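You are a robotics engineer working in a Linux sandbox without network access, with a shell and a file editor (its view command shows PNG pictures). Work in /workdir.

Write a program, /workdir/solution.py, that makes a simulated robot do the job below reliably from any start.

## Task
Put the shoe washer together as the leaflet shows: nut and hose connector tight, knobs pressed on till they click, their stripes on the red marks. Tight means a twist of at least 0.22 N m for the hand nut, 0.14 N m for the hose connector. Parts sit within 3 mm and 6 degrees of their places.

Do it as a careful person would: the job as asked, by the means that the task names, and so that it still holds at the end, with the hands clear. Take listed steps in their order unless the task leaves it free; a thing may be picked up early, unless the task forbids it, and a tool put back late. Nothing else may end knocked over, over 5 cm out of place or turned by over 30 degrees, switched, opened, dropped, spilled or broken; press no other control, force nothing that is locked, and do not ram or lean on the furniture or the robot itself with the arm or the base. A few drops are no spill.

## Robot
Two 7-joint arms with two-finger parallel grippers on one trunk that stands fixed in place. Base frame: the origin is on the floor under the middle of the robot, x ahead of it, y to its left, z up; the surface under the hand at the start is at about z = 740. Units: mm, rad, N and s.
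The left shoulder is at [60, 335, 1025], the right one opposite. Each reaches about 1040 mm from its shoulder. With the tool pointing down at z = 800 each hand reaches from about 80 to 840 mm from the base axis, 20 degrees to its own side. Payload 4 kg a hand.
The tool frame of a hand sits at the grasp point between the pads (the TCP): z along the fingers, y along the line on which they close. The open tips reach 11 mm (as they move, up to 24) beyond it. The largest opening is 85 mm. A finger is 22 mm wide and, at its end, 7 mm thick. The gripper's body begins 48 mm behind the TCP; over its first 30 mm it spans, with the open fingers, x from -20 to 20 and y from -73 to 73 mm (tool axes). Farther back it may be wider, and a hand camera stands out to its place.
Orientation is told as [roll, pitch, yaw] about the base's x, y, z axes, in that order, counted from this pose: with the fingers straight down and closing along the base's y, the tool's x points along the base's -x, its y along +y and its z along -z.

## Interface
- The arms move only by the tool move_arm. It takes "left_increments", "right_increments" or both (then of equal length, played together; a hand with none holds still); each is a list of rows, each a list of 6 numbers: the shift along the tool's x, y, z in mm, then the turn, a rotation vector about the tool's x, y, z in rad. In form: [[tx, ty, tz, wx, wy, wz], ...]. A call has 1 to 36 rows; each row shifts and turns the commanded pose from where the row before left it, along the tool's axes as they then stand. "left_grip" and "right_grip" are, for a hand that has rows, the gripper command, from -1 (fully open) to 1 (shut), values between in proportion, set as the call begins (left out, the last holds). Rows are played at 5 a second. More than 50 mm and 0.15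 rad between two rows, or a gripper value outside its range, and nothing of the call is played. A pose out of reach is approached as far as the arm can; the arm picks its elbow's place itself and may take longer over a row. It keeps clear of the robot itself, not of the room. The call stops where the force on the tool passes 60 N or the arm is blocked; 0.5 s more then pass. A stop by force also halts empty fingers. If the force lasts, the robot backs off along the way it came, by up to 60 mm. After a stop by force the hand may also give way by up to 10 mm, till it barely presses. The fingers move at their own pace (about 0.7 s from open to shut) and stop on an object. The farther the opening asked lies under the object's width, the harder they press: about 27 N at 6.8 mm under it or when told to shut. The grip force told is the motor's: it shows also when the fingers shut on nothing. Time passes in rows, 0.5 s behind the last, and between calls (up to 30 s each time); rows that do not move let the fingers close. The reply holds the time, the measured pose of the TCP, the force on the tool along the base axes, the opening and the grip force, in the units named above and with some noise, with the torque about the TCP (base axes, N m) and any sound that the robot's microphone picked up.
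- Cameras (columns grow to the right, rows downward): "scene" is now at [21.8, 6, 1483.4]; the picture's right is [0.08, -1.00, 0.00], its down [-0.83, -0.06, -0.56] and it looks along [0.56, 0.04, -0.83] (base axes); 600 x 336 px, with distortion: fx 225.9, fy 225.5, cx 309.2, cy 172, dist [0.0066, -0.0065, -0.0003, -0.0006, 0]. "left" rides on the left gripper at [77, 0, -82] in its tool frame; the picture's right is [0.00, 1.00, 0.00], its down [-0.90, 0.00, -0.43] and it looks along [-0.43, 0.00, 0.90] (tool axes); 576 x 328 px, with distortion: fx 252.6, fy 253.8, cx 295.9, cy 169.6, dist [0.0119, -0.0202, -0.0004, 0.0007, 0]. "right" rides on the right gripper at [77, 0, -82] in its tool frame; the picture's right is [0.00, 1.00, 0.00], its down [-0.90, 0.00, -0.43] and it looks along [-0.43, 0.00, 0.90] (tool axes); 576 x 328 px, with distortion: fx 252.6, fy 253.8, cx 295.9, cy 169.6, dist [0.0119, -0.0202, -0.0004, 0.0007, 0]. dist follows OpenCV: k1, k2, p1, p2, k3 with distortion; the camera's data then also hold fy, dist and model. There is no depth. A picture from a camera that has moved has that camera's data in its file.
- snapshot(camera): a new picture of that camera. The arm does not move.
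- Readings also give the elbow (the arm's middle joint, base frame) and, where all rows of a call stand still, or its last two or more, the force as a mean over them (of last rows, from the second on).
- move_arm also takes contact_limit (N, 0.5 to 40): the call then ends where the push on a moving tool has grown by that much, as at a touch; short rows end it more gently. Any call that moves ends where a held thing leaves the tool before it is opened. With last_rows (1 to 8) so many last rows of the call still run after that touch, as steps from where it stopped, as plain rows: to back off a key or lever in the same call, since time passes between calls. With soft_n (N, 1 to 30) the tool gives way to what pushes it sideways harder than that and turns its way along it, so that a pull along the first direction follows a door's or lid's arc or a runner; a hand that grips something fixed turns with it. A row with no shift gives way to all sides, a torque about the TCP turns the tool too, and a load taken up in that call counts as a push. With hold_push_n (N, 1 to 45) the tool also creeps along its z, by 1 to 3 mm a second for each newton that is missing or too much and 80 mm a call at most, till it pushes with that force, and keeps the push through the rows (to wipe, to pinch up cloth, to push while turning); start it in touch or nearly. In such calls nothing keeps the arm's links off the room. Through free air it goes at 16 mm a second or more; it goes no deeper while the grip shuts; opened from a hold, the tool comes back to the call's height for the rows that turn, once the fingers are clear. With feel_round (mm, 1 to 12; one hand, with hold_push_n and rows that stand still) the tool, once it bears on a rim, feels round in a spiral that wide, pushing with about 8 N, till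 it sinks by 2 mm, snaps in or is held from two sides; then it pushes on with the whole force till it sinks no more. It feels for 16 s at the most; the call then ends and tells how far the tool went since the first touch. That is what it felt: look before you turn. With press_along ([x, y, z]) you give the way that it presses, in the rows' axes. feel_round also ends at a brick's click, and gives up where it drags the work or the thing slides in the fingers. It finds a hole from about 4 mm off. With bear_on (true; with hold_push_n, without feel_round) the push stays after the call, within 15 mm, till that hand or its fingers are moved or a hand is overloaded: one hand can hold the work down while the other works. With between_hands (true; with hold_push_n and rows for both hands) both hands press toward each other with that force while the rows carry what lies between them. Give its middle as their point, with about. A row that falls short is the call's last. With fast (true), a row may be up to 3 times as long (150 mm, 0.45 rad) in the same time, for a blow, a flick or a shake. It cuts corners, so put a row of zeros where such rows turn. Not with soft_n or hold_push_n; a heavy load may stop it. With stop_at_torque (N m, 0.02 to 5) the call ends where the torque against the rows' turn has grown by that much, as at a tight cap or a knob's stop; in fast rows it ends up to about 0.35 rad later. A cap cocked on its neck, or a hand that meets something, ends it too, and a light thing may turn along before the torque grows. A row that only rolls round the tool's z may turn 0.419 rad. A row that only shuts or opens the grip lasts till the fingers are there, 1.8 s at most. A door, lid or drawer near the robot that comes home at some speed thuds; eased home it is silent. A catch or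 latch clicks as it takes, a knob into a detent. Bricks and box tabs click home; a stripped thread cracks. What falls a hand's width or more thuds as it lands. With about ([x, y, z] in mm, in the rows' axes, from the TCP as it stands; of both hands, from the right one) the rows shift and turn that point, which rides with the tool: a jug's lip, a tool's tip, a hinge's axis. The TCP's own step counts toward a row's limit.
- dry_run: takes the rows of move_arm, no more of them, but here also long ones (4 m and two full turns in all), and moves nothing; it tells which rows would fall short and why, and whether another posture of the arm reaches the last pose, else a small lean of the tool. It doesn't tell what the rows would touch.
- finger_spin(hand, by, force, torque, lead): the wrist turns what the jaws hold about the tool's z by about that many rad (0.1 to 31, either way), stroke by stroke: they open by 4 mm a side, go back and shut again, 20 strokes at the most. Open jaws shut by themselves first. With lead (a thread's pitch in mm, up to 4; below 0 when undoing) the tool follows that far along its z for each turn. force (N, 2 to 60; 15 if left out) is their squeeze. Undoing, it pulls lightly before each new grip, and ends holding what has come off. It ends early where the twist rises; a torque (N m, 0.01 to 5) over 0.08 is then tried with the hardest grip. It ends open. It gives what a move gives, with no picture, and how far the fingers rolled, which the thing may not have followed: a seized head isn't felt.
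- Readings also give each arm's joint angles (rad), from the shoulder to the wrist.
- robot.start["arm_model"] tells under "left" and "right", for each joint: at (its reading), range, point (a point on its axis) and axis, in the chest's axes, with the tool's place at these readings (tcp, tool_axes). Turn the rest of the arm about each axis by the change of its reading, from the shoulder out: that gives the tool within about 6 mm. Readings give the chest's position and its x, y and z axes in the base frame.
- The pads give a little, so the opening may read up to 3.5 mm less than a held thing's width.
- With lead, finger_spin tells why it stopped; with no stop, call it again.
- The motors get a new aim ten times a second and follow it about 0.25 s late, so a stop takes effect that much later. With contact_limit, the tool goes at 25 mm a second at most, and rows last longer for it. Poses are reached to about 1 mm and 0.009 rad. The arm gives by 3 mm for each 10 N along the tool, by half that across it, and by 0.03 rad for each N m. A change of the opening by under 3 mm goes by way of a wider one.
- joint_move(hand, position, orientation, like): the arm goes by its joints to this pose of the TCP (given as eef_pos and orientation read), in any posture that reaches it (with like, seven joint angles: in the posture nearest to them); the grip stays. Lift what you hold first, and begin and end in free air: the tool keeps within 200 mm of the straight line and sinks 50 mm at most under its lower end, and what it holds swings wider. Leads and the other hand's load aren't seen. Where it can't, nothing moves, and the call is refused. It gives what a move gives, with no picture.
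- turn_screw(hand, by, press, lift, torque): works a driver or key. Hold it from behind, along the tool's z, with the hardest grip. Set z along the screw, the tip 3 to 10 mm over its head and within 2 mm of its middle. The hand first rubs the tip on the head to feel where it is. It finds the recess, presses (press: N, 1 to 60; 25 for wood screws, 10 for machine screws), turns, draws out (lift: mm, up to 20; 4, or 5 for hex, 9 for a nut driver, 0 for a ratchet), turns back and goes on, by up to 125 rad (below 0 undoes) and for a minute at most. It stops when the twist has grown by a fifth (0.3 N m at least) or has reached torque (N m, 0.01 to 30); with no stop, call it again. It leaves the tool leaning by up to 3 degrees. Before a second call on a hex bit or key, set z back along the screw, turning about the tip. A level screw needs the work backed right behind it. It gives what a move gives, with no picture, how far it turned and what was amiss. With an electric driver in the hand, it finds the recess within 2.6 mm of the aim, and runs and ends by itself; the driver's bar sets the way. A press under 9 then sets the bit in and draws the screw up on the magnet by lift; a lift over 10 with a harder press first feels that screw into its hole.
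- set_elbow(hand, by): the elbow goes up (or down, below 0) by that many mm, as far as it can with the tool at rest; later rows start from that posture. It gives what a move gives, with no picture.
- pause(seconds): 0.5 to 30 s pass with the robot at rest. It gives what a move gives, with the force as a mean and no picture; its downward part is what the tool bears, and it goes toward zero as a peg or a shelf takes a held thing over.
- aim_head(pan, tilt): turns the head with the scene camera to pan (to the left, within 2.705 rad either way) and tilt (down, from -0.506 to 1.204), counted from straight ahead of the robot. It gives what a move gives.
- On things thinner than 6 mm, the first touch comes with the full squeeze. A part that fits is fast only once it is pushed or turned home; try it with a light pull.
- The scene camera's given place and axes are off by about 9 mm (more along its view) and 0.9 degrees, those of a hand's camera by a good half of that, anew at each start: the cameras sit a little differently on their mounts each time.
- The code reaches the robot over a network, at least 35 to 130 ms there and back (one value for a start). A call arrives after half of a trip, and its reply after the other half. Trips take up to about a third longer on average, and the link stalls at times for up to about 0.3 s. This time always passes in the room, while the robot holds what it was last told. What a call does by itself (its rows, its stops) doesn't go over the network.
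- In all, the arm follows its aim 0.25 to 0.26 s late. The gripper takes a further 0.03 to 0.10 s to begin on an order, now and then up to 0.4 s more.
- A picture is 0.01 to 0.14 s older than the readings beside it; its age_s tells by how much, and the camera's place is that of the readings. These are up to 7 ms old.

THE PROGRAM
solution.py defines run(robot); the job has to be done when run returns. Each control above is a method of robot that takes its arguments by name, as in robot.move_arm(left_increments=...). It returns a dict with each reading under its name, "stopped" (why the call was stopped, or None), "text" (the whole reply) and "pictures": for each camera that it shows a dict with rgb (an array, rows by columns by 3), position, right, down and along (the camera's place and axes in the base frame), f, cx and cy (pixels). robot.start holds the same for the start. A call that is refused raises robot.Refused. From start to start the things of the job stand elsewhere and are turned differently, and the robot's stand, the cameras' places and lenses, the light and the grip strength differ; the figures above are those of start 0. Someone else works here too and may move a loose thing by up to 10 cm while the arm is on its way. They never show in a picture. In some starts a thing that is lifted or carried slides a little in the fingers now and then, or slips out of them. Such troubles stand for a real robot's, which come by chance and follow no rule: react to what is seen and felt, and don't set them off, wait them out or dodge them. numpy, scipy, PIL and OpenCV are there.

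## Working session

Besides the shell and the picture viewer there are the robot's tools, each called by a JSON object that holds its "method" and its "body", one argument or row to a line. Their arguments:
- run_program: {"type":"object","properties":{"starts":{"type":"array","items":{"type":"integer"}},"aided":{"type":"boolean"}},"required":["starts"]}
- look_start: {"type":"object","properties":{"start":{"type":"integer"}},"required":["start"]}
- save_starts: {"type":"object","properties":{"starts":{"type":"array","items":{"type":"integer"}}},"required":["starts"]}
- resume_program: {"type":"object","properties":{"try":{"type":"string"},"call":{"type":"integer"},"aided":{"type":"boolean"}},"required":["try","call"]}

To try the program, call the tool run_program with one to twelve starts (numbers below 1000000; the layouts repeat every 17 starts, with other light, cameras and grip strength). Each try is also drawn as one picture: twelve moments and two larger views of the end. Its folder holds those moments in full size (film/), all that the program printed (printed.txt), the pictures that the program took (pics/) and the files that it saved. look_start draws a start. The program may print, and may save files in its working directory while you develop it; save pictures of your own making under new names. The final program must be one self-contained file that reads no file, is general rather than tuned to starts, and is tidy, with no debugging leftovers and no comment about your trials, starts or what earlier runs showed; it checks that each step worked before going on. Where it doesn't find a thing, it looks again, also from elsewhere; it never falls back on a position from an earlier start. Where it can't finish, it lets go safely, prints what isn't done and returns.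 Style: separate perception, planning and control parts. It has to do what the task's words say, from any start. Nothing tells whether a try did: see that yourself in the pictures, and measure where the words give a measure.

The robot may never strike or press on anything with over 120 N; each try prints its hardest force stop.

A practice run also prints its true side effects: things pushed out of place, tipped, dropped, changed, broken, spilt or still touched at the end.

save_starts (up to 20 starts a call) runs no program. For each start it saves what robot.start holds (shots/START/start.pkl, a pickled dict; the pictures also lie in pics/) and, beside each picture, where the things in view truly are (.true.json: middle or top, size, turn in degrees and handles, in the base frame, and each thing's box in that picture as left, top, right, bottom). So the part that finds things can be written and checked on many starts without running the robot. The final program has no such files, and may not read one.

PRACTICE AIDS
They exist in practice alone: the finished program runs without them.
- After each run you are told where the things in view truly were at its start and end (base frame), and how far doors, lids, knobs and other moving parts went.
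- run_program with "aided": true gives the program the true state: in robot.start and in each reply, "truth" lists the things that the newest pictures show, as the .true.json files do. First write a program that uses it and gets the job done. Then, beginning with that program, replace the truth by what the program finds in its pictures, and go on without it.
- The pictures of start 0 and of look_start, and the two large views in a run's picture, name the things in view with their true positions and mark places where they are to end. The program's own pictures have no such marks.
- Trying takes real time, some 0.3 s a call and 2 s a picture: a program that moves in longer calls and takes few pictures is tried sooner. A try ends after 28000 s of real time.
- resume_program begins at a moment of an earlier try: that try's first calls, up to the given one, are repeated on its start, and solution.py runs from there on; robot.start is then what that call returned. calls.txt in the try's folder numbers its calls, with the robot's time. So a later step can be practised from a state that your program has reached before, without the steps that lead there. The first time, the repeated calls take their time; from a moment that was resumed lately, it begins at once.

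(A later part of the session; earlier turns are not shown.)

```bash
cd /workdir; cat src/00_head.py src/10_geometry.py src/20_shapes.py
```

```text
"""Puts the shoe washer together as its leaflet shows.

The file has five parts: geometry, the shapes of the things, perception, planning and control.
Lengths are in mm, angles in rad, and a pose is a 4 x 4 matrix in the base frame.
"""
import itertools
from dataclasses import dataclass, field
from functools import cached_property, lru_cache, partial

import cv2
import numpy as np
from scipy import ndimage
from scipy.optimize import linear_sum_assignment
from scipy.spatial.transform import Rotation

SIDES = ("left", "right")
UP = np.array([0.0, 0.0, 1.0])
deg = np.radians
# ======================================================================================
# Geometry
# ======================================================================================

def frame(position=(0, 0, 0), rotation=None):
    pose = np.eye(4)
    pose[:3, 3] = position
    if rotation is not None:
        pose[:3, :3] = rotation
    return pose


def shift(x=0.0, y=0.0, z=0.0):
    return frame((x, y, z))


def turn(x=0.0, y=0.0, z=0.0):
    """The pose that turns by the rotation vector (x, y, z)."""
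    return frame(rotation=cv2.Rodrigues(np.array([x, y, z], float))[0])


def nudge(step):
    """The pose of a shift and a rotation vector, given as six numbers."""
    return shift(*step[:3]) @ turn(*step[3:6])


def inverse(pose):
    return frame(-pose[:3, :3].T @ pose[:3, 3], pose[:3, :3].T)


def apply(pose, points):
    return np.asarray(points, float) @ pose[:3, :3].T + pose[:3, 3]


def step_between(start, end):
    """Shift and rotation vector from one pose to another, in the axes of the first."""
    delta = inverse(start) @ end
    return np.r_[delta[:3, 3], Rotation.from_matrix(delta[:3, :3]).as_rotvec()]


def gap(first, second):
    """Distance and angle between two poses."""
    step = step_between(first, second)
    return norm(step[:3]), norm(step[3:])


def blend(start, end, share):
    return start @ nudge(step_between(start, end) * share)


def raised(pose, height):
    return shift(z=height) @ pose


def turned(poses, angle):
    """Poses turned about the upright, each where it is."""
    result = turn(z=angle) @ poses
    result[..., :3, 3] = poses[..., :3, 3]
    return result


def norm(vectors):
    return np.sqrt(dot(vectors, vectors))


def unit(vectors):
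    return vectors / np.maximum(norm(vectors), 1e-9)[..., None]


def dot(first, second):
    return np.einsum("...i,...i->...", first, second)


def wrap(angle, period=2 * np.pi):
    return (angle + period / 2) % period - period / 2


def heading(pose):
    return np.arctan2(pose[1, 0], pose[0, 0])


def lean(pose):
    """Angle between a pose's z axis and straight up."""
    return np.arccos(np.clip(pose[2, 2], -1, 1))


def swing(source, target):
    """The least rotation, as a pose, that takes one direction to another."""
    axis = np.cross(source, target)
    return turn(*unit(axis) * np.arctan2(norm(axis), dot(source, target)))


def ramp(values, low, high):
    """0 at `low`, 1 at `high`, and a straight line between."""
    return np.clip((values - low) / (high - low), 0, 1)


def rounded_outline(half_x, half_y, corner):
    count = int(np.ceil(2.2 * np.sqrt(corner))) + 1
    points = []
    for quarter, signs in enumerate(((1, 1), (-1, 1), (-1, -1), (1, -1))):
        angles = (quarter + np.linspace(0, 1, count)) * np.pi / 2
        middle = np.multiply(signs, (half_x - corner, half_y - corner))
        points += list(middle + corner * np.c_[np.cos(angles), np.sin(angles)])
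    points = np.array(points)
    return points[norm(points - np.roll(points, 1, 0)) > 1e-6]


class Prism:
    """A convex outline, drawn out along z from `low` to `high`."""

    def __init__(self, outline, low, high):
        self.outline, self.low, self.high = outline, low, high
        self.sides = np.roll(outline, -1, 0) - outline
        self.outward = unit(np.c_[self.sides[:, 1], -self.sides[:, 0], np.zeros(len(outline))])
        self.normals = np.vstack([self.outward, UP, -UP])
        self.offsets = np.r_[dot(self.outward[:, :2], outline), high, -low]
        self.corners = np.vstack([np.c_[outline, np.full(len(outline), z)] for z in (low, high)])

    def crossing(self, origin, rays):
        """Where rays enter and leave, and the faces they do it through."""
        slope = rays @ self.normals.T
        reach = (self.offsets - self.normals @ origin) / np.where(abs(slope) < 1e-9, 1e-9, slope)
        entering = np.where(slope <= -1e-9, reach, -np.inf)
        leaving = np.where(slope > -1e-9, reach, np.inf)
        return entering.max(1), leaving.min(1), entering.argmax(1), leaving.argmin(1)

    def rim(self, height, spacing):
        """Points round the outline at a height, and the outline's direction at each."""
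        ends = np.cumsum(norm(self.sides))
        count = max(8, int(ends[-1] / spacing))
        along = (np.arange(count) + 0.5) * ends[-1] / count
        side = np.searchsorted(ends, along)
        direction = unit(self.sides[side])
        points = self.outline[side] + self.sides[side] - direction * (ends[side] - along)[:, None]
        return np.c_[points, np.full(count, height)], np.c_[direction, np.zeros(count)]

    def uprights(self, eye, spacing):
        """Points on the upright edges that show from `eye`: sharp corners and the contour."""
        facing = self.offsets[:-2] < self.outward @ eye
        sharp = dot(self.outward, np.roll(self.outward, 1, 0)) < 0.75
        shown = (facing != np.roll(facing, 1)) | (sharp & facing)
        count = max(1, int((self.high - self.low) / spacing))
        heights = self.low + (np.arange(count) + 0.5) * (self.high - self.low) / count
        points = np.c_[np.repeat(self.outline[shown], count, 0), np.tile(heights, shown.sum())]
        return points, np.tile(UP, (len(points), 1))


class Solid:
    """An upright block with rounded corners, or a regular prism, maybe with a hole from above.

    `hole` is (half x, half y, corner radius, depth).  `edges` names the edges that are crisp
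    enough to measure by: t(op), b(ottom), u(pright) and h(ole).
    """

    def __init__(self, colour, half, z, at=(0, 0), corner=0.0, hole=None, spin=0.0, sides=None,
                 edges="tbuh"):
        self.colour, self.half, self.z, self.corner, self.edges = colour, half, z, corner, edges
        self.place = turn(z=spin) @ shift(*at)
        self.hole = hole
        if sides:
            angles = np.arange(sides) * 2 * np.pi / sides
            outline = half[0] * np.c_[np.cos(angles), np.sin(angles)]
        else:
            outline = rounded_outline(*half, corner)
        self.outer = Prism(self._placed(outline), *z)
        self.inner = hole and Prism(self._placed(rounded_outline(*hole[:3])), z[1] - hole[3], z[1] + 1)
        self.middle = apply(self.place, (0, 0, np.mean(z)))
        self.radius = norm(self.outer.corners - self.middle).max()

    def _placed(self, outline):
        return outline @ self.place[:2, :2].T + self.place[:2, 3]

    def hit(self, origin, rays):
        """Distance along each ray to this solid (inf for a miss) and the normal there."""
        enter, leave, face, _ = self.outer.crossing(origin, rays)
        normals = self.outer.normals[face]
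        if self.inner:
            hole_enter, hole_leave, _, hole_face = self.inner.crossing(origin, rays)
            through = (hole_enter <= enter) & (enter < hole_leave)
            enter = np.where(through, hole_leave, enter)
            normals = np.where(through[:, None], -self.inner.normals[hole_face], normals)
        return np.where((enter < leave - 1e-6) & (enter > 0), enter, np.inf), normals

    def distance(self, points):
        """Signed distance of points from this solid."""
        local = abs((points[..., :2] - self.place[:2, 3]) @ self.place[:2, :2])

        def across(half_x, half_y, corner):
            x, y = local[..., 0] - half_x + corner, local[..., 1] - half_y + corner
            return np.hypot(np.maximum(x, 0), np.maximum(y, 0)) + np.minimum(np.maximum(x, y), 0) - corner

        flat = across(*self.half, self.corner)
        if self.hole:
            floor = self.z[1] - self.hole[3]
            flat = np.maximum(flat, np.minimum(-across(*self.hole[:3]), points[..., 2] - floor))
        tall = abs(points[..., 2] - np.mean(self.z)) - np.ptp(self.z) / 2
        return np.hypot(np.maximum(flat, 0), np.maximum(tall, 0)) + np.minimum(np.maximum(flat, tall), 0)

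    def edge_points(self, eye, spacing):
        found = [(np.zeros((0, 3)), np.zeros((0, 3)))]
        if "t" in self.edges:
            found.append(self.outer.rim(self.z[1], spacing))
        if "b" in self.edges:
            found.append(self.outer.rim(self.z[0], spacing))
        if "u" in self.edges:
            found.append(self.outer.uprights(eye, spacing))
        if "h" in self.edges and self.inner:
            found.append(self.inner.rim(self.z[1], spacing))
        return np.vstack([points for points, _ in found]), np.vstack([along for _, along in found])


def cylinder(colour, radius, z, **more):
    return Solid(colour, (radius, radius), z, corner=radius, **more)


def block(colour, x, y, z, **more):
    return Solid(colour, (np.ptp(x) / 2, np.ptp(y) / 2), z, at=(np.mean(x), np.mean(y)), **more)


@lru_cache
def corners_of(solids):
    return np.vstack([solid.outer.corners for solid in solids])


@dataclass(eq=False)
class Body:
    """Solids that stand somewhere together."""
    solids: tuple
    pose: np.ndarray

    def cast(self, origin, rays):
        """Distance to the first solid that each ray meets, its index (-1: none) and its normal."""
        origin, rays = apply(inverse(self.pose), origin), rays @ self.pose[:3, :3]
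        depth, index, normals = np.full(len(rays), np.inf), np.full(len(rays), -1), np.zeros_like(rays)
        for number, solid in enumerate(self.solids):
            offset = solid.middle - origin
            near = np.flatnonzero(offset @ offset - (rays @ offset) ** 2 < solid.radius ** 2)
            if len(near):
                reach, normal = solid.hit(origin, rays[near])
                first = reach < depth[near]
                depth[near[first]], index[near[first]], normals[near[first]] = reach[first], number, normal[first]
        return depth, index, normals @ self.pose[:3, :3].T

    def distance(self, points):
        local = apply(inverse(self.pose), points)
        return np.min([solid.distance(local) for solid in self.solids], axis=0)

    def corners(self):
        return apply(self.pose, corners_of(self.solids))

    @property
    def bounds(self):
        corners = self.corners()
        return corners.min(0), corners.max(0)


def first_hit(bodies, origin, rays):
    return np.min([np.full(len(rays), np.inf)] + [body.cast(origin, rays)[0] for body in bodies], axis=0)
# ======================================================================================
# The shapes of the things
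# ======================================================================================

# The washer's frame lies on the table under the spindle, with x toward the console.
TUB_INSIDE, TUB_OUTSIDE, TUB_FLOOR, TUB_TOP = 151.7, 156.0, 60.0, 234.0
SPINDLE_SEAT, SPINDLE_TOP, STUD_TOP = 64.0, 209.0, 228.0
RAIL_FOOT, RAIL_LIPS, RAIL_TOP = 84.0, 214.7, 220.5
SLOT_FRONT, SLOT_BACK, SLOT_HALF = 140.0, 146.1, 20.6
CONSOLE_TOP, CONSOLE_SEAT, FITTINGS_TOP = 234.0, 235.0, 246.0
SHAFTS, HOLDER, INLET = ((190.0, 100.0), (190.0, 36.0)), (190.0, -33.0), (190.0, -100.0)
RAILS = tuple((number * np.pi / 4, "green" if number % 4 == 2 else "pale") for number in range(8))


def rail_solids(angle, colour):
    def piece(x, y, top):
        return block(colour, x, y, (TUB_FLOOR, top), spin=angle, edges="t")

    return [piece((SLOT_BACK, TUB_INSIDE), (-24, 24), RAIL_TOP),
            piece((SLOT_FRONT, SLOT_BACK), (SLOT_HALF, 24), RAIL_TOP),
            piece((SLOT_FRONT, SLOT_BACK), (-24, -SLOT_HALF), RAIL_TOP),
            piece((137, SLOT_FRONT), (13.6, 24), RAIL_LIPS),
            piece((137, SLOT_FRONT), (-24, -13.6), RAIL_LIPS),
            piece((120.2, SLOT_BACK), (-23.8, 23.8), RAIL_FOOT)]


WASHER_CORE = (
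    cylinder("casing", TUB_OUTSIDE, (0, TUB_TOP), edges="h", hole=(TUB_INSIDE,) * 3 + (TUB_TOP - TUB_FLOOR + 1,)),
    cylinder("casing", 159, (0, 40), edges=""),
    cylinder("pale", TUB_INSIDE, (TUB_FLOOR - 1, TUB_FLOOR), edges=""),
    block("casing", (158, 222), (-130, 130), (0, CONSOLE_TOP - 3), corner=6, edges=""),
    block("white", (158, 222), (-130, 130), (CONSOLE_TOP - 3, CONSOLE_TOP), corner=6, edges=""),
    cylinder("steel", 22, (TUB_FLOOR, SPINDLE_SEAT), edges="t"),
    Solid("steel", (7.5, 7.5), (SPINDLE_SEAT, SPINDLE_TOP), corner=2.5, edges=""),
    cylinder("steel", 4, (SPINDLE_TOP, STUD_TOP), edges=""),
    *(cylinder("steel", 3, (CONSOLE_TOP, FITTINGS_TOP - 2), at=at, edges="") for at in SHAFTS),
    Solid("pale", (21.5, 21.5), (CONSOLE_TOP, FITTINGS_TOP - 0.3), at=HOLDER, corner=8, hole=(19.3, 19.3, 5, 13),
          edges="th"),
    cylinder("brass", 5.1, (CONSOLE_TOP, FITTINGS_TOP - 0.8), at=INLET, edges="tu"))
WASHER = (
    *WASHER_CORE,
    *(block("red", (x + 17.5, x + 25), (y - 1.2, y + 1.2), (CONSOLE_TOP, CONSOLE_TOP + 0.2), edges="t")
      for x, y in SHAFTS),
    *(solid for rail in RAILS for solid in rail_solids(*rail)))
WASHER_HULL = (
    *WASHER_CORE,
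    *(block(colour, (front, TUB_INSIDE), (-24, 24), (TUB_FLOOR, top), spin=angle)
      for angle, colour in RAILS for front, top in ((137, RAIL_TOP), (120, RAIL_FOOT))))

# The furniture.  The table's frame lies on its top, the leaflet's under the lower edge of its sheet.
TABLE_HEIGHT = 740.0
TABLE = (block("table", (-350, 350), (-600, 600), (-30, 0), edges="t"),)
WALL = (block("wall", (345, 445), (-1500, 1500), (0, 1500)),)
RACK = (block("wood", (-151, 151), (-35, 35), (0, 8), edges="t"),
        block("wood", (-146, 146), (-29, 29), (8, 39), edges=""))
SHEET = (block("print", (0, 300), (-210, 210), (-3, 0), edges="t"),)
SHEET_ON_STAND = shift(z=4.7) @ turn(y=-deg(60))
STAND = (block("print", (0, 197), (-210, 210), (0, 5)), block("print", (100, 190), (-170, 170), (5, 165)))


@dataclass(frozen=True, eq=False)
class Kind:
    """A sort of part, in a frame at the middle of its underside as it is fitted."""
    name: str
    solids: tuple
    patch: float            # radius of the patch of its first solid's colour that it is sought by
    widths: tuple           # where it is gripped: a diameter, or the widths of a block along y and x
    tip_floor: float        # the finger tips stay above this height
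    symmetry: int           # how often it is the same in a full turn; 0 for a round part
    grip_at: tuple = (0.0, 0.0)

    @property
    def colour(self):
        return self.solids[0].colour

    @property
    def height(self):
        return max(solid.z[1] for solid in self.solids)

    @property
    def is_long(self):
        return self.height > 100

    @cached_property
    def spheres(self):
        """Middles and radii of balls that stand for the part while it is carried."""
        if self.is_long:
            back = max(solid.outer.outline[:, 1].max() for solid in self.solids)
            return np.array([(x, y, z, 7) for z in np.linspace(7, 140, 8)
                             for x, y in ((-14, back - 6), (14, back - 6), (0, 9 - back))])
        widest = max(self.solids, key=lambda solid: solid.half[0])
        return np.c_[widest.outer.rim(7, 12)[0] * ((1 - 6 / widest.half[0],) * 2 + (1,)),
                     np.full(len(widest.outer.rim(7, 12)[0]), 7)]


def hub(colour, radius):
    return cylinder(colour, radius, (0, 30), hole=(8.5, 8.5, 0, 30), edges="th")


def ring(colour):
    return Kind(f"{colour} brush ring", (hub(colour, 20.1), cylinder(colour, 43, (2, 15), edges="")),
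                43, (40,), 18, 4)


DISC = Kind("wash disc", (hub("grey", 22.1), cylinder("grey", 72, (0, 3.2), edges="t"),
                          *(block("grey", (22, 69), (-1.6, 1.6), (3.2, 10.5), spin=number * np.pi / 2, edges="t")
                            for number in range(4))), 72, (45.5,), 13.5, 4)
RINGS = {colour: ring(colour) for colour in ("black", "orange", "yellow")}
SPACER = Kind("spacer", (cylinder("white", 17, (0, 15.5), hole=(11, 11, 11, 16)),), 17, (34.7,), 3, 0)
NUT = Kind("hand nut", (Solid("red", (21, 21), (0, 18), sides=8), Solid("red", (15, 15), (18, 23), sides=8, edges="")),
           21, (45,), 3.5, 8)
BRUSH = Kind("wall brush", (block("blue", (-11, 11), (0.6, 15.7), (145, 170), corner=1.5),
                            block("blue", (-20, 20), (12, 16), (0, 145)),
                            block("blue", (-11, 11), (4, 12), (0, 145)),
                            block("blue", (-11, 11), (-6, 4), (0, 3), edges=""),
                            block("bristle", (-10, 10), (-16, 4), (9, 142), edges="")),
             11, (16, 23), 152.5, 1, (0, 8.1))
FILTER = Kind("lint filter", (block("green", (-11, 11), (-4.4, 10.8), (145, 170), corner=1.5),
                              block("green", (-20, 20), (7, 11), (0, 145)),
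                              block("green", (-11, 11), (-10.5, 7), (0, 145)),
                              block("mesh", (-9, 9), (-11, -10.5), (6, 139), edges="")),
              11, (16, 23), 152.5, 1, (0, 3.2))
KNOB = Kind("knob", (cylinder("blue", 15.3, (0, 16.6)), block("white", (4.5, 14.5), (-1.25, 1.25), (16.6, 17.6), edges="t")),
            15, (32,), 3, 1)
CUP = Kind("soap cup", (Solid("pink", (18, 18), (0, 35.5), corner=5, hole=(15, 15, 3, 33)),), 19, (36, 36), 17, 4)
CONNECTOR = Kind("hose connector", (cylinder("brass", 14, (0, 13)), cylinder("brass", 7, (13, 33.4), edges="tu"),
                                    cylinder("bore", 4.3, (33.4, 33.5), edges="t")), 14, (28.5,), 2.5, 0)


class Part(Body):
    def __init__(self, kind, pose):
        super().__init__(kind.solids, pose)
        self.kind, self.views = kind, []    # the close views that its pose comes from

    @property
    def middle(self):
        return apply(self.pose, (0, 0, self.kind.height / 2))


SPINS = 24      # headings that are tried for a round part


@dataclass(frozen=True, eq=False)
class Seat:
    """Where a part belongs on the washer, and how it gets there."""
    kind: Kind
    pose: np.ndarray
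    way: str        # slide, screw, rail, click, set, or rest for a place on the table
    mouth: float    # height at which the part's underside first meets the washer
    twist: float = 0.0      # of a thread: the twist to tighten it with, in N m
    lead: float = 0.0       # of a thread: its pitch

    @property
    def entry(self):
        """How far above its seat the part is when it first meets the washer."""
        return self.mouth - self.pose[2, 3]

    @property
    def goals(self):
        """The part's poses at the seat, in all the headings that will do."""
        count = SPINS if self.way in ("screw", "rest") else self.kind.symmetry or SPINS
        return np.array([turned(self.pose, 2 * np.pi * number / count) for number in range(count)])


def rail_seats(kind, colour):
    plate = kind.solids[1].middle[1]
    across = shift((SLOT_FRONT + SLOT_BACK) / 2 - plate, 0, RAIL_FOOT) @ turn(z=-np.pi / 2)
    return [Seat(kind, turn(z=angle) @ across, "rail", TUB_TOP) for angle, rail in RAILS if rail == colour]


def leaflet_steps():
    """The leaflet's steps in their order; the seats of one step may be filled in any order."""
    steps, height = [], SPINDLE_SEAT
    for kind in (DISC, RINGS["black"], SPACER, RINGS["orange"], SPACER, RINGS["yellow"]):
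        steps.append([Seat(kind, shift(z=height), "slide", STUD_TOP)])
        height += np.ceil(kind.height)
    return [*steps,
            [Seat(NUT, shift(z=height), "screw", STUD_TOP, twist=0.32, lead=1.25)],
            rail_seats(BRUSH, "pale"),
            rail_seats(FILTER, "green"),
            [Seat(KNOB, shift(*at, CONSOLE_SEAT), "click", FITTINGS_TOP) for at in SHAFTS],
            [Seat(CUP, shift(*HOLDER, CONSOLE_SEAT), "set", FITTINGS_TOP)],
            [Seat(CONNECTOR, shift(*INLET, CONSOLE_SEAT), "screw", FITTINGS_TOP, twist=0.22, lead=3.0)]]


# The hand, in the tool's frame.
FULL_OPENING, PAD_HALF = 85.0, 11.0


def finger_base(opening):
    """y and z of the joint that carries a finger; the fingers reach farther as they close."""
    y = opening / 2 + 7.5
    return y, np.sqrt(57.15 ** 2 - (y - 12.7) ** 2) - 80


def finger_tip(opening):
    return finger_base(opening)[1] + 47.5


@lru_cache
def hand_spheres(opening):
    """Middles and radii of balls that fill the hand and the wrist."""
    (y, z), tip, half = finger_base(opening), finger_tip(opening), opening / 2
    finger = [(x, half + 3.5, tip - 3.5, 3.5) for x in (-7.5, 0, 7.5)]
    finger += [(x, half + 6.5, tip - back, 6.5) for x in (-4.5, 4.5) for back in (11, 21, 31, 41)]
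    finger += [(x, *np.add((y, z), share * np.subtract((12.7, -80), (y, z))), 8) for x in (-12, 12) for share in (0, 0.3)]
    finger += [(0, *np.add((y + 10, z - 2), share * np.subtract((57, -76), (y + 10, z - 2))), 14)
               for share in (0, 0.33, 0.67, 1)]
    body = [(x, y, -56, 9) for x in (-12, 12) for y in (-34, -17, 0, 17, 34)] + [(0, y, -82, 24) for y in (-28, 0, 28)]
    body += [(0, 0, -back, 42) for back in (120, 150, 180)] + [(0, 0, -back, 52) for back in (220, 265, 310)]
    body += [(-43, 0, -92, 17), (-43, 0, -110, 17), (80, 0, -98, 24), (55, 0, -113, 15)]
    body += [(58, y, -153, 28) for y in (-25, 0, 25)]
    return np.vstack([finger, np.multiply(finger, (1, -1, 1, 1)), body])


@lru_cache
def finger_solids(opening):
    """Blocks that cover the fingers as the hand's own camera sees them."""
    (y, z), tip, half = finger_base(opening), finger_tip(opening), opening / 2
    pieces = ((12, (half - 0.5, half + 14), (z, tip + 1)), (15, (half + 2, y + 26), (z - 20, z + 12)),
              (21, (y / 2 - 2, 75), (-82, z + 2)))
    return tuple(block("finger", (-depth, depth), np.multiply(sign, across), along)
                 for sign in (-1, 1) for depth, across, along in pieces)
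```

```bash
kill -- -$(cat /tmp/bash_jobs.1000/9cb59380db84/pid); cd /workdir; cat src/50_paths.py src/60_grasps.py; cat dev/g1.py
```

```text
# ======================================================================================
# Planning: reach, room and paths
# ======================================================================================

CRUISE = 195.0          # across the table the hand and its load keep this far above it
ROOMY = 30.0            # more room than this is not told apart


def eased(distance, angle, pace=30.0):
    """Shares of a move, one for each row, that start and end gently."""
    count = int(np.ceil(max(distance / pace, angle / 0.09))) + 1
    even = np.arange(1, count + 1) / count
    return even * even * (3 - 2 * even)


def line(start, end, pace=30.0):
    """Poses along the straight way, without the start."""
    return np.array([blend(start, end, share) for share in eased(*gap(start, end), pace)])


def downward(spin=0.0, tilt=0.0):
    """The tool pointing down, tilted toward its camera's side and then turned about the upright."""
    return turn(z=spin) @ turn(y=np.pi + tilt)


class Arm:
    """An arm's reach, worked out for the posture with the elbow up."""

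    def __init__(self, side, start):
        model = start["arm_model"][side]
        points = np.array(model["point"])
        self.side, self.sign = side, 1 if side == "left" else -1
        self.shoulder = start["chest position"] + points[1] @ np.array(start["chest axes"])
        self.upper, self.fore = norm(points[3] - points[1]), norm(points[5] - points[3])
        self.hand = norm(model["tcp"] - points[5])
        self.rest = shift(*self.shoulder + (250, 210 * self.sign, 130)) @ downward(np.pi, 0.2)

    def joints(self, positions, directions):
        """Wrist, elbow and the wrist's hinge for places and directions of the tool."""
        wrist = positions - self.hand * directions
        span, toward = norm(wrist - self.shoulder)[..., None], unit(wrist - self.shoulder)
        along = (self.upper ** 2 - self.fore ** 2 + span ** 2) / (2 * span)
        out = np.sqrt(np.maximum(self.upper ** 2 - along ** 2, 0))
        elbow = self.shoulder + along * toward + out * unit(UP - toward * toward[..., 2:])
        return wrist, elbow, unit(np.cross(wrist - elbow, directions))

    def roll(self, poses):
        """The last joint's angle."""
        hinge = self.joints(poses[..., :3, 3], poses[..., :3, 2])[2]
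        return np.arctan2(-dot(hinge, poses[..., :3, 0]), -dot(hinge, poses[..., :3, 1]))

    def strain(self, poses):
        """0 for poses well within reach, rising to 1 at its bounds."""
        wrist, elbow, _ = self.joints(poses[..., :3, 3], poses[..., :3, 2])
        span = norm(wrist - self.shoulder)
        bend = np.arccos(np.clip(dot(unit(wrist - elbow), poses[..., :3, 2]), -1, 1))
        stretch = self.upper + self.fore - 14
        return np.max([np.zeros_like(span), 1 + (span - stretch) / 45, 1 + (275 - span) / 45,
                       1 + (bend - 1.95) / 0.15, 1 + (0.3 - bend) / 0.2, 1 + (abs(self.roll(poses)) - 2.8) / 0.4,
                       1 + (150 - norm((wrist - self.shoulder)[..., :2])) / 60], axis=0)

    def arc(self, start, end, pace=30.0):
        """Poses along a straight way on which the last joint turns evenly, so never past its ends."""
        rolls = self.roll(start), self.roll(end)
        angle = abs(rolls[1] - rolls[0]) + norm(end[:3, 2] - start[:3, 2])
        while True:
            shares = np.r_[0, eased(gap(start, end)[0], angle, pace)][:, None]
            positions = start[:3, 3] + shares * (end[:3, 3] - start[:3, 3])
            z = unit(start[:3, 2] + shares * (end[:3, 2] - start[:3, 2]))
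            hinge, roll = self.joints(positions, z)[2], rolls[0] + shares * (rolls[1] - rolls[0])
            y = -np.cos(roll) * hinge - np.sin(roll) * np.cross(z, hinge)
            poses = np.tile(np.eye(4), (len(shares), 1, 1))
            poses[:, :3] = np.stack([np.cross(y, z), y, z, positions], -1)
            turns = np.arccos(np.clip((np.sum(poses[1:, :3, :3] * poses[:-1, :3, :3], (1, 2)) - 1) / 2, -1, 1))
            if turns.max() < 0.14 or angle > 15:
                return poses[1:]
            angle = max(angle, 0.09 * len(turns)) * 1.25


class Room:
    """What a hand has to keep clear of, and the ways that it has."""

    def __init__(self, arm, bodies, opening, load=None):
        self.arm, self.bodies = arm, bodies
        self.spheres = hand_spheres(round(opening))
        if load is not None:
            self.spheres = np.vstack([self.spheres, np.c_[apply(load.pose, load.kind.spheres[:, :3]),
                                                          load.kind.spheres[:, 3]]])

    def _balls(self, poses):
        wrist, elbow, _ = self.arm.joints(poses[:, :3, 3], poses[:, :3, 2])
        forearm = wrist[:, None] + np.linspace(0.2, 1, 5)[:, None] * (elbow - wrist)[:, None]
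        middles = np.einsum("nij,kj->nki", poses[:, :3, :3], self.spheres[:, :3]) + poses[:, None, :3, 3]
        return np.concatenate([middles, forearm], 1), np.r_[self.spheres[:, 3], 55, 60, 65, 70, 75]

    def heights(self, poses):
        """How far the lowest point of the hand and its load is above the table."""
        middles, radii = self._balls(np.reshape(poses, (-1, 4, 4)))
        return (middles[..., 2] - radii).min(1) - TABLE_HEIGHT

    def clearance(self, poses):
        """The room round the hand at each pose; the table is known so well that a third will do."""
        poses = np.asarray(poses)
        middles, radii = self._balls(poses.reshape(-1, 4, 4))
        radii = np.broadcast_to(radii, middles.shape[:2])
        room = np.minimum(3 * (middles[..., 2] - radii - TABLE_HEIGHT), ROOMY)
        for body in self.bodies:
            low, high = body.bounds
            near = np.all(abs(middles - (low + high) / 2) < (high - low) / 2 + radii[..., None] + ROOMY, axis=-1)
            if near.any():
                room[near] = np.minimum(room[near], body.distance(middles[near]) - radii[near])
        return room.min(1).reshape(poses.shape[:-2])

    def allows(self, poses, room, strain=1.0):
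        return self.arm.strain(poses).max() <= strain and bool(np.all(self.clearance(poses) >= room))

    def _climbs(self, pose, height):
        """Ways from a pose up to a height: straight, slanting toward the shoulder, or along the tool."""
        rise = height - self.heights(pose)[0]
        strain = max(1.0, self.arm.strain(pose) + 0.1)
        room = min(self.clearance(pose) - 1.5, 12)
        inward = unit((self.arm.shoulder - pose[:3, 3]) * (1, 1, 0))
        if rise <= 0:
            yield pose, np.zeros((0, 4, 4))
            return
        backward = -pose[:3, 2] * (1, 1, 0) / max(-pose[2, 2], 0.5)
        slants = [0 * inward, 0.35 * inward, backward, 0.8 * inward, -0.4 * inward]
        slants += [0.5 * apply(turn(z=angle), inward) for angle in (1.0, -1.0, 2.0, -2.0)]
        for slant, tilt in sorted(itertools.product(slants, (0, 0.3, 0.55)), key=lambda way: norm(way[0]) + 1.5 * way[1]):
            top = frame(pose[:3, 3] + rise * (UP + slant), (turn(*np.cross(UP, inward) * tilt) @ pose)[:3, :3])
            top = raised(top, height - self.heights(top)[0])
            if self.arm.strain(top) <= 1:
                way = line(pose, top, 22)
                if self.allows(way, np.minimum(room + norm(way[:, :3, 3] - pose[:3, 3]) / 25, 12), strain):
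                    yield top, way

    def routes(self, start, end):
        """Ways from one pose to another, the plainest first; each is a table of poses."""
        strain = max(1.0, self.arm.strain(start) + 0.1, self.arm.strain(end) + 0.1)
        lowest = min(self.heights([start, end]))
        if lowest >= CRUISE or norm((end - start)[:2, 3]) < 90:
            way = self.arm.arc(start, end)
            room = min(self.clearance([start, end]).min() - 1.5, 15)
            if self.allows(way, room, strain) and self.heights(way).min() > min(lowest, CRUISE) - 12:
                yield way
        for height in (CRUISE, TUB_TOP + 16, TUB_TOP + 45, TUB_TOP + 80, TUB_TOP + 120):
            ups = list(itertools.islice(self._climbs(start, height), 3))
            downs = list(itertools.islice(self._climbs(end, height), 3)) if ups else []
            for (first, up), (last, down) in itertools.product(ups, downs):
                room = min(self.clearance([first, last]).min() - 1.5, 18)
                for across in self._crossings(first, last):
                    if self.allows(across, room, strain) and self.heights(across).min() > CRUISE - 25:
                        yield np.concatenate([up, across, down[-2::-1], end[None]])
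                        break

    def _crossings(self, first, last):
        direct = self.arm.arc(first, last)
        yield direct
        middle = direct[len(direct) // 2]
        outward = unit((middle[:3, 3] - self.arm.shoulder) * (1, 1, 0))
        for out, up in ((0, 40), (-100, 20), (100, 20), (-180, 60)):
            via = shift(*out * outward + up * UP) @ middle
            yield np.concatenate([self.arm.arc(first, via), self.arm.arc(via, last)])


def viewpoints(room, target, distance, current, wish=UP, roll=None, earlier=(), floor=0.0):
    """Tool poses from which the camera sees a point, the best first.

    `wish` is the direction to look from, `roll` the last joint's angle to prefer, and `earlier` are
    places that it has been seen from and that the new one is to differ from.  The hand stays
    `floor` above the table.
    """
    directions = [UP] + [apply(turn(z=spin) @ turn(y=tilt), UP) for tilt in (0.25, 0.5, 0.8)
                         for spin in np.arange(12) * np.pi / 6]
    poses, costs = [], []
    for direction, reach in itertools.product(directions, (distance, distance * 1.35)):
        if first_hit(room.bodies, target + direction * reach, -direction[None])[0] < reach - 25:
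            continue
        likeness = sum(ramp(norm(direction - unit(place - target)), 0.6, 0.1) for place in earlier)
        for spin in np.arange(12) * np.pi / 6:
            camera = shift(*target + direction * reach) @ swing(UP, direction) @ downward(spin)
            poses.append(camera @ inverse(CAMERA_ON_TOOL))
            costs.append(2 * norm(direction - wish) + 2 * likeness + 2 * (reach / distance - 1))
    if not poses:
        return []
    poses, arm = np.array(poses), room.arm
    strain, rolls = arm.strain(poses), arm.roll(poses)
    costs += 0.5 * strain + 0.5 * (1 + poses[:, 2, 2]) + norm(poses[:, :3, 3] - current[:3, 3]) / 600
    costs += 0.12 * abs(rolls - arm.roll(current)) if roll is None else 0.6 * abs(rolls - roll)
    poses = poses[np.argsort(costs)][strain[np.argsort(costs)] < 0.9]
    return poses[(room.clearance(poses) >= 20) & (room.heights(poses) >= floor)] if len(poses) else []
# ======================================================================================
# Planning: grasps and placings
# ======================================================================================

HOVER = 90.0            # the hand takes its last look from this far above a grasp
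ABOVE_MOUTH = 14.0      # a part is brought this far above where it goes in
RELEASE = 9.0           # the fingers open by this much to let go
MOST_DROP = 65.0        # the farthest that a part may slide down the spindle by itself
PARKED_HAND = (block("finger", (-130, 130), (-130, 130), (-30, 500)),)


def hold(pads, spin, tilt, width, bite, cost=0.0):
    """A grip with a point between the pads, `bite` short of their tips: the tool's pose, the width and a cost."""
    return shift(*pads) @ downward(spin, tilt) @ shift(z=bite - finger_tip(width)), width, cost


def end_holds(kind):
    """Grips from above on a part's hub, body or tab, which leave it free to be put in."""
    count, bite = SPINS if len(kind.widths) == 1 else 4, 8.0 if kind.is_long else 6.0
    tilts = deg([14, 27, 37, 46, 55, *((66, 78, 90) if kind.is_long else ())])
    for number, tilt in itertools.product(range(count), (0, *tilts, *-tilts)):
        spin, width = 2 * np.pi * number / count, kind.widths[number % len(kind.widths)]
        pads = np.array([*kind.grip_at, kind.tip_floor + bite * np.cos(tilt) + PAD_HALF * abs(np.sin(tilt))])
        # A tab that lies on the table can't be gripped as deep as its middle.
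        for short in (0, 3.5, 7) if kind.is_long and abs(tilt) > 0.9 else (0,):
            yield hold(pads + apply(turn(z=spin), (short * np.sign(tilt), 0, 0)), spin, tilt, width, bite, short / 7)


def side_holds(kind):
    """Grips across a long part, to stand it up: from its two edges, its back and its front."""
    back = kind.solids[1].outer.outline[:, 1].max()
    sides = ((2 * back, 3), (40, 12 - back), (2 * back, 3), (22, back - 6))     # width, and how deep the tips go
    for (number, (width, depth)), tilt, height in itertools.product(enumerate(sides), deg([76, 90]), (90, 120)):
        pads = apply(turn(z=number * np.pi / 2), (8 * np.sin(tilt) + PAD_HALF * np.cos(tilt) - depth, 0, height))
        yield hold(pads, number * np.pi / 2, tilt, width, 8, 0.3)
        yield hold(pads, number * np.pi / 2 + np.pi, -tilt, width, 8, 0.3)


@lru_cache
def holds_on(kind):
    """All grips on a part, as tables of the tool's poses in its frame, of widths and of costs."""
    return [np.array(column) for column in zip(*end_holds(kind), *(side_holds(kind) if kind.is_long else ()))]


def lifted(tools, lifts):
    """Tool poses raised by each of the lifts, as steeply as what is between the fingers lets them."""
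    closing = tools[..., :3, 1]
    poses = np.repeat(tools[..., None, :, :], len(lifts), axis=-3)
    poses[..., :3, 3] += unit(UP - closing * closing[..., 2:])[..., None, :] * np.array(lifts, float)[:, None]
    return poses


def slant(tools):
    """Angle between the fingers and straight down."""
    return np.arccos(np.clip(-tools[..., 2, 2], -1, 1))


def pick_costs(arm, bodies, tools, width):
    """The cost of gripping at each tool pose (inf where it can't be done), and the opening to come with."""
    costs, openings = np.full(len(tools), np.inf), np.zeros(len(tools))
    ways = lifted(tools, (0, 12, 25, 42, 64, HOVER))
    strain = arm.strain(ways).max(1)
    able = np.flatnonzero((strain < 0.9) & (slant(tools) < deg(60)))
    able = able[Room(arm, [], width).heights(tools[able]) > 1] if len(able) else able
    for spare, penalty in ((22, 0.0), (11, 0.35)) if len(able) else ():
        room = Room(arm, bodies, width + spare).clearance(ways[able]).min(1)
        cost = np.where(room > 1.5, penalty + ramp(room, 20, 0) + 1.5 * ramp(room, 5, 1.5), np.inf)
        better = cost < costs[able]
        costs[able[better]], openings[able[better]] = cost[better], width + spare
    return costs + strain + 1.2 * slant(tools) + 2 * abs(tools[:, 2, 1]), openings


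def place_costs(arm, bodies, seat, tools, width):
    """The cost of bringing a part home with each tool pose, and how far above it the hand must let go."""
    costs, drops = np.full(len(tools), np.inf), np.zeros(len(tools))
    top = max(seat.entry + ABOVE_MOUTH, 50)
    lifts = np.linspace(top, 0, int(top / (9 if seat.way == "slide" else 25)) + 2)
    ways = lifted(tools, lifts)
    if seat.way == "screw":     # the hand needs room for its strokes
        ways = np.concatenate([ways, turned(tools[:, None], -0.45), turned(tools[:, None], 0.45)], axis=1)
    if seat.way == "rest":      # and to back away from what it has stood up
        ways = np.concatenate([ways, lifted(tools @ shift(z=-35), (0, HOVER))], axis=1)
    strain = arm.strain(ways).max(1)
    able = np.flatnonzero((strain < 0.9) & (slant(tools) < deg(100 if seat.way == "rest" else 52)))
    if len(able):
        room = np.minimum.accumulate(Room(arm, bodies, width + RELEASE).clearance(ways[able]), axis=1)
        if seat.way == "slide":
            last = np.maximum(np.sum(room > 4, axis=1) - 1, 0)
            room, drops[able] = room[np.arange(len(able)), last], lifts[last]
        else:
            room = room[:, -1]
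        fits = (room > 1) & (drops[able] <= min(MOST_DROP, max(SPINDLE_TOP - 20 - seat.pose[2, 3], 0)))
        tightness = 2 * ramp(room, ROOMY, 1) if seat.way == "rest" else 0.5 * ramp(room, 12, 1)
        costs[able] = np.where(fits, tightness + drops[able] / 70, np.inf)
    return costs + strain + 1.2 * slant(tools), drops


def tabulate(costs_of, tools, widths):
    """Applies a cost function to a table of tool poses, once for each pose that differs and a width at a time."""
    widths, results = np.broadcast_to(widths, tools.shape[:-2]), np.zeros((2, *tools.shape[:-2]))
    for width in np.unique(widths):
        chosen = tools[widths == width]
        _, firsts, copies = np.unique(chosen.round(2).reshape(-1, 16) + 0.0, return_index=True, return_inverse=True, axis=0)
        results[:, widths == width] = np.array(costs_of(chosen[firsts], width))[:, copies.ravel()]
    return results


@dataclass
class Plan:
    """How an arm is to pick a part up so that it can put it in a seat."""
    cost: float
    arm: Arm
    part: Part
    seat: Seat
    tool: np.ndarray
    width: float
    opening: float

    @property
    def hover(self):
        return lifted(self.tool, [HOVER])[0]


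@dataclass
class Placing:
    """How the part in a hand is to go into a seat."""
    cost: float
    seat: Seat
    goal: np.ndarray    # the part's pose in the washer's frame
    drop: float


class Planner:
    """Chooses among arms, grasps and seats for the scene as it is known now."""

    def __init__(self, scene, arms):
        self.scene, self.arms = scene, arms

    def obstacles(self, arm, *without):
        parked = [Body(PARKED_HAND, frame(other.rest[:3, 3])) for other in self.arms if other is not arm]
        return [*self.scene.bodies(*without), *parked]

    def plans(self, parts, seats, arms=None, near=None):
        """All workable plans, the cheapest first; `near` is a tool pose to stay close to."""
        found = []
        for arm, part in itertools.product(arms or self.arms, parts):
            holds, widths, costs = holds_on(part.kind)
            bodies, tools = self.obstacles(arm, part), part.pose @ holds
            picks, openings = tabulate(partial(pick_costs, arm, bodies), tools, widths)
            costs = costs + picks + 0.8 * ramp(-arm.sign * part.middle[1], 0, 300)
            if near is not None:
                costs += 0.6 * norm(norm(tools[:, :3, :3] - near[:3, :3])) + norm((tools - near)[:, :3, 3]) / 60
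            able = np.flatnonzero(np.isfinite(costs))
            for seat in seats if len(able) else ():
                homes = self.scene.washer @ seat.goals @ holds[able, None]
                places = tabulate(partial(place_costs, arm, bodies, seat), homes, widths[able, None])[0].min(1)
                found += [Plan(costs[at] + place, arm, part, seat, tools[at], widths[at], openings[at])
                          for at, place in zip(able, places) if np.isfinite(place)]
        return sorted(found, key=lambda plan: plan.cost)

    def next_plans(self, seats):
        """Plans for the next part of a step, shared out so that awkward parts get the easy seats."""
        parts = self.scene.parts(seats[0].kind)
        plans = self.plans(parts, seats)
        costs = np.full((len(parts), len(seats)), 30.0)
        for plan in plans[::-1]:
            costs[parts.index(plan.part), seats.index(plan.seat)] = plan.cost
        pairs = {(parts[row], seats[column]) for row, column in zip(*linear_sum_assignment(costs))}
        return sorted(plans, key=lambda plan: (plan.part, plan.seat) not in pairs)

    def relay_plans(self, seats):
        """Plans to stand a part up elsewhere, for when no grasp takes it from where it is to a seat."""
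        found = []
        for part, arm in itertools.product(self.scene.parts(seats[0].kind), self.arms):
            places = [place for place in self.resting_places(arm, part.kind)
                      if norm((self.scene.washer @ place.pose - part.pose)[:3, 3]) > 40]
            found += self.plans([part], places, [arm])
        found.sort(key=lambda plan: plan.cost)
        onward = {}
        for plan in found:
            if plan.seat not in onward and sum(onward.values()) < 3:
                onward[plan.seat] = bool(self.plans([Part(plan.part.kind, self.scene.washer @ plan.seat.pose)], seats))
        return [plan for plan in found if onward.get(plan.seat)]

    def placings(self, arm, load, width, seats, near):
        """The ways to put a held part in one of the seats, the cheapest first."""
        found = []
        for seat in seats:
            tools = self.scene.washer @ seat.goals @ inverse(load.pose)
            costs, drops = place_costs(arm, self.obstacles(arm), seat, tools, width)
            costs += 0.1 * abs(arm.roll(tools) - arm.roll(near))
            found += [Placing(cost, seat, goal, drop) for cost, goal, drop in zip(costs, seat.goals, drops) if np.isfinite(cost)]
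        return sorted(found, key=lambda placing: placing.cost)

    def resting_places(self, arm, kind):
        """Free places on the table, as seats, where an arm may stand a part up; the handiest first."""
        spots = apply(self.scene.table.pose, list(itertools.product(range(-270, 200, 30), range(-510, 511, 30), [0])))
        column = spots[:, None] + np.array([15, 60, 120, 180])[:, None] * UP
        room = np.min([body.distance(column) for body in self.scene.bodies()], axis=(0, 2)) - kind.patch
        handy = arm.shoulder[:2] + (470, -30 * arm.sign)
        costs = norm(spots[:, :2] - handy) / 250 + 2 * ramp(room, 90, 25) + np.where(room < 25, np.inf, 0)
        chosen = []
        for spot in spots[np.argsort(costs)[:np.isfinite(costs).sum()]]:
            if len(chosen) < 6 and all(norm(spot - other) > 75 for other in chosen):
                chosen.append(spot)
        poses = [inverse(self.scene.washer) @ frame(spot) for spot in chosen]
        return [Seat(kind, pose, "rest", pose[2, 3] + 40) for pose in poses]
from ds import *
import sys
for n in map(int,sys.argv[1].split(',')):
    vs,W,table,F,parts=world(n); st=pickle.load(open(f'/workdir/shots/{n}/start.pkl','rb'))
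    sc=Scene(W); sc.table,sc.furniture,sc.loose=table,F,parts; arms=[Arm(s,st) for s in SIDES]; P=Planner(sc,arms); row=[]; t=time.time()
    for step in sc.steps:
        while sc.vacant(step):
            seats=sc.vacant(step); k=seats[0].kind
            if not sc.parts(k): row.append(f'{k.name[:5]}:none'); sc.filled[seats[0]]=seats[0].pose; continue
            pl=P.next_plans(seats); tag=''
            if not pl: pl=P.relay_plans(seats); tag='RELAY'
            if not pl: row.append(f'{k.name[:5]}:NOPLAN{sc.parts(k)[0].middle.round()}'); sc.filled[seats[0]]=seats[0].pose; sc.loose.remove(sc.parts(k)[0]); continue
            p=pl[0]; sc.loose.remove(p.part); load=Part(k,inverse(p.tool)@p.part.pose)
            pc=P.placings(p.arm,load,p.width,[p.seat],p.tool)
            if not pc: row.append('NOPLACE'); sc.filled[p.seat]=p.seat.pose; continue
            T=W@pc[0].goal@inverse(load.pose)
            r1=next(Room(p.arm,P.obstacles(p.arm)+[p.part],p.opening).routes(p.arm.rest,p.hover),None)
            r2=next(Room(p.arm,P.obstacles(p.arm),p.width,load).routes(lifted(p.tool,[70])[0],raised(T,p.seat.entry+ABOVE_MOUTH)),None)
            row.append(f"{k.name[:5]}{tag}:{p.arm.side[0]}{p.cost:.1f}/{np.degrees(slant(p.tool)):.0f}>{np.degrees(slant(T)):.0f}"+(f'd{pc[0].drop:.0f}' if pc[0].drop else '')+('n' if p.opening<p.width+15 else '')+('' if r1 is not None else 'NOR1')+('' if r2 is not None else 'NOR2')+(f'w{p.width:.0f}z{(inverse(p.part.pose)@p.tool)[2,3]:.0f}@{T[:2,3].round()}' if tag else ''))
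            if tag: sc.loose.append(Part(k,W@pc[0].goal))
            else: sc.filled[p.seat]=pc[0].goal
    print(n,round(time.time()-t),' '.join(r for r in row if any(c.isupper() for c in r) or float(r.split(':')[1][1:4])>2.3),flush=True)
```

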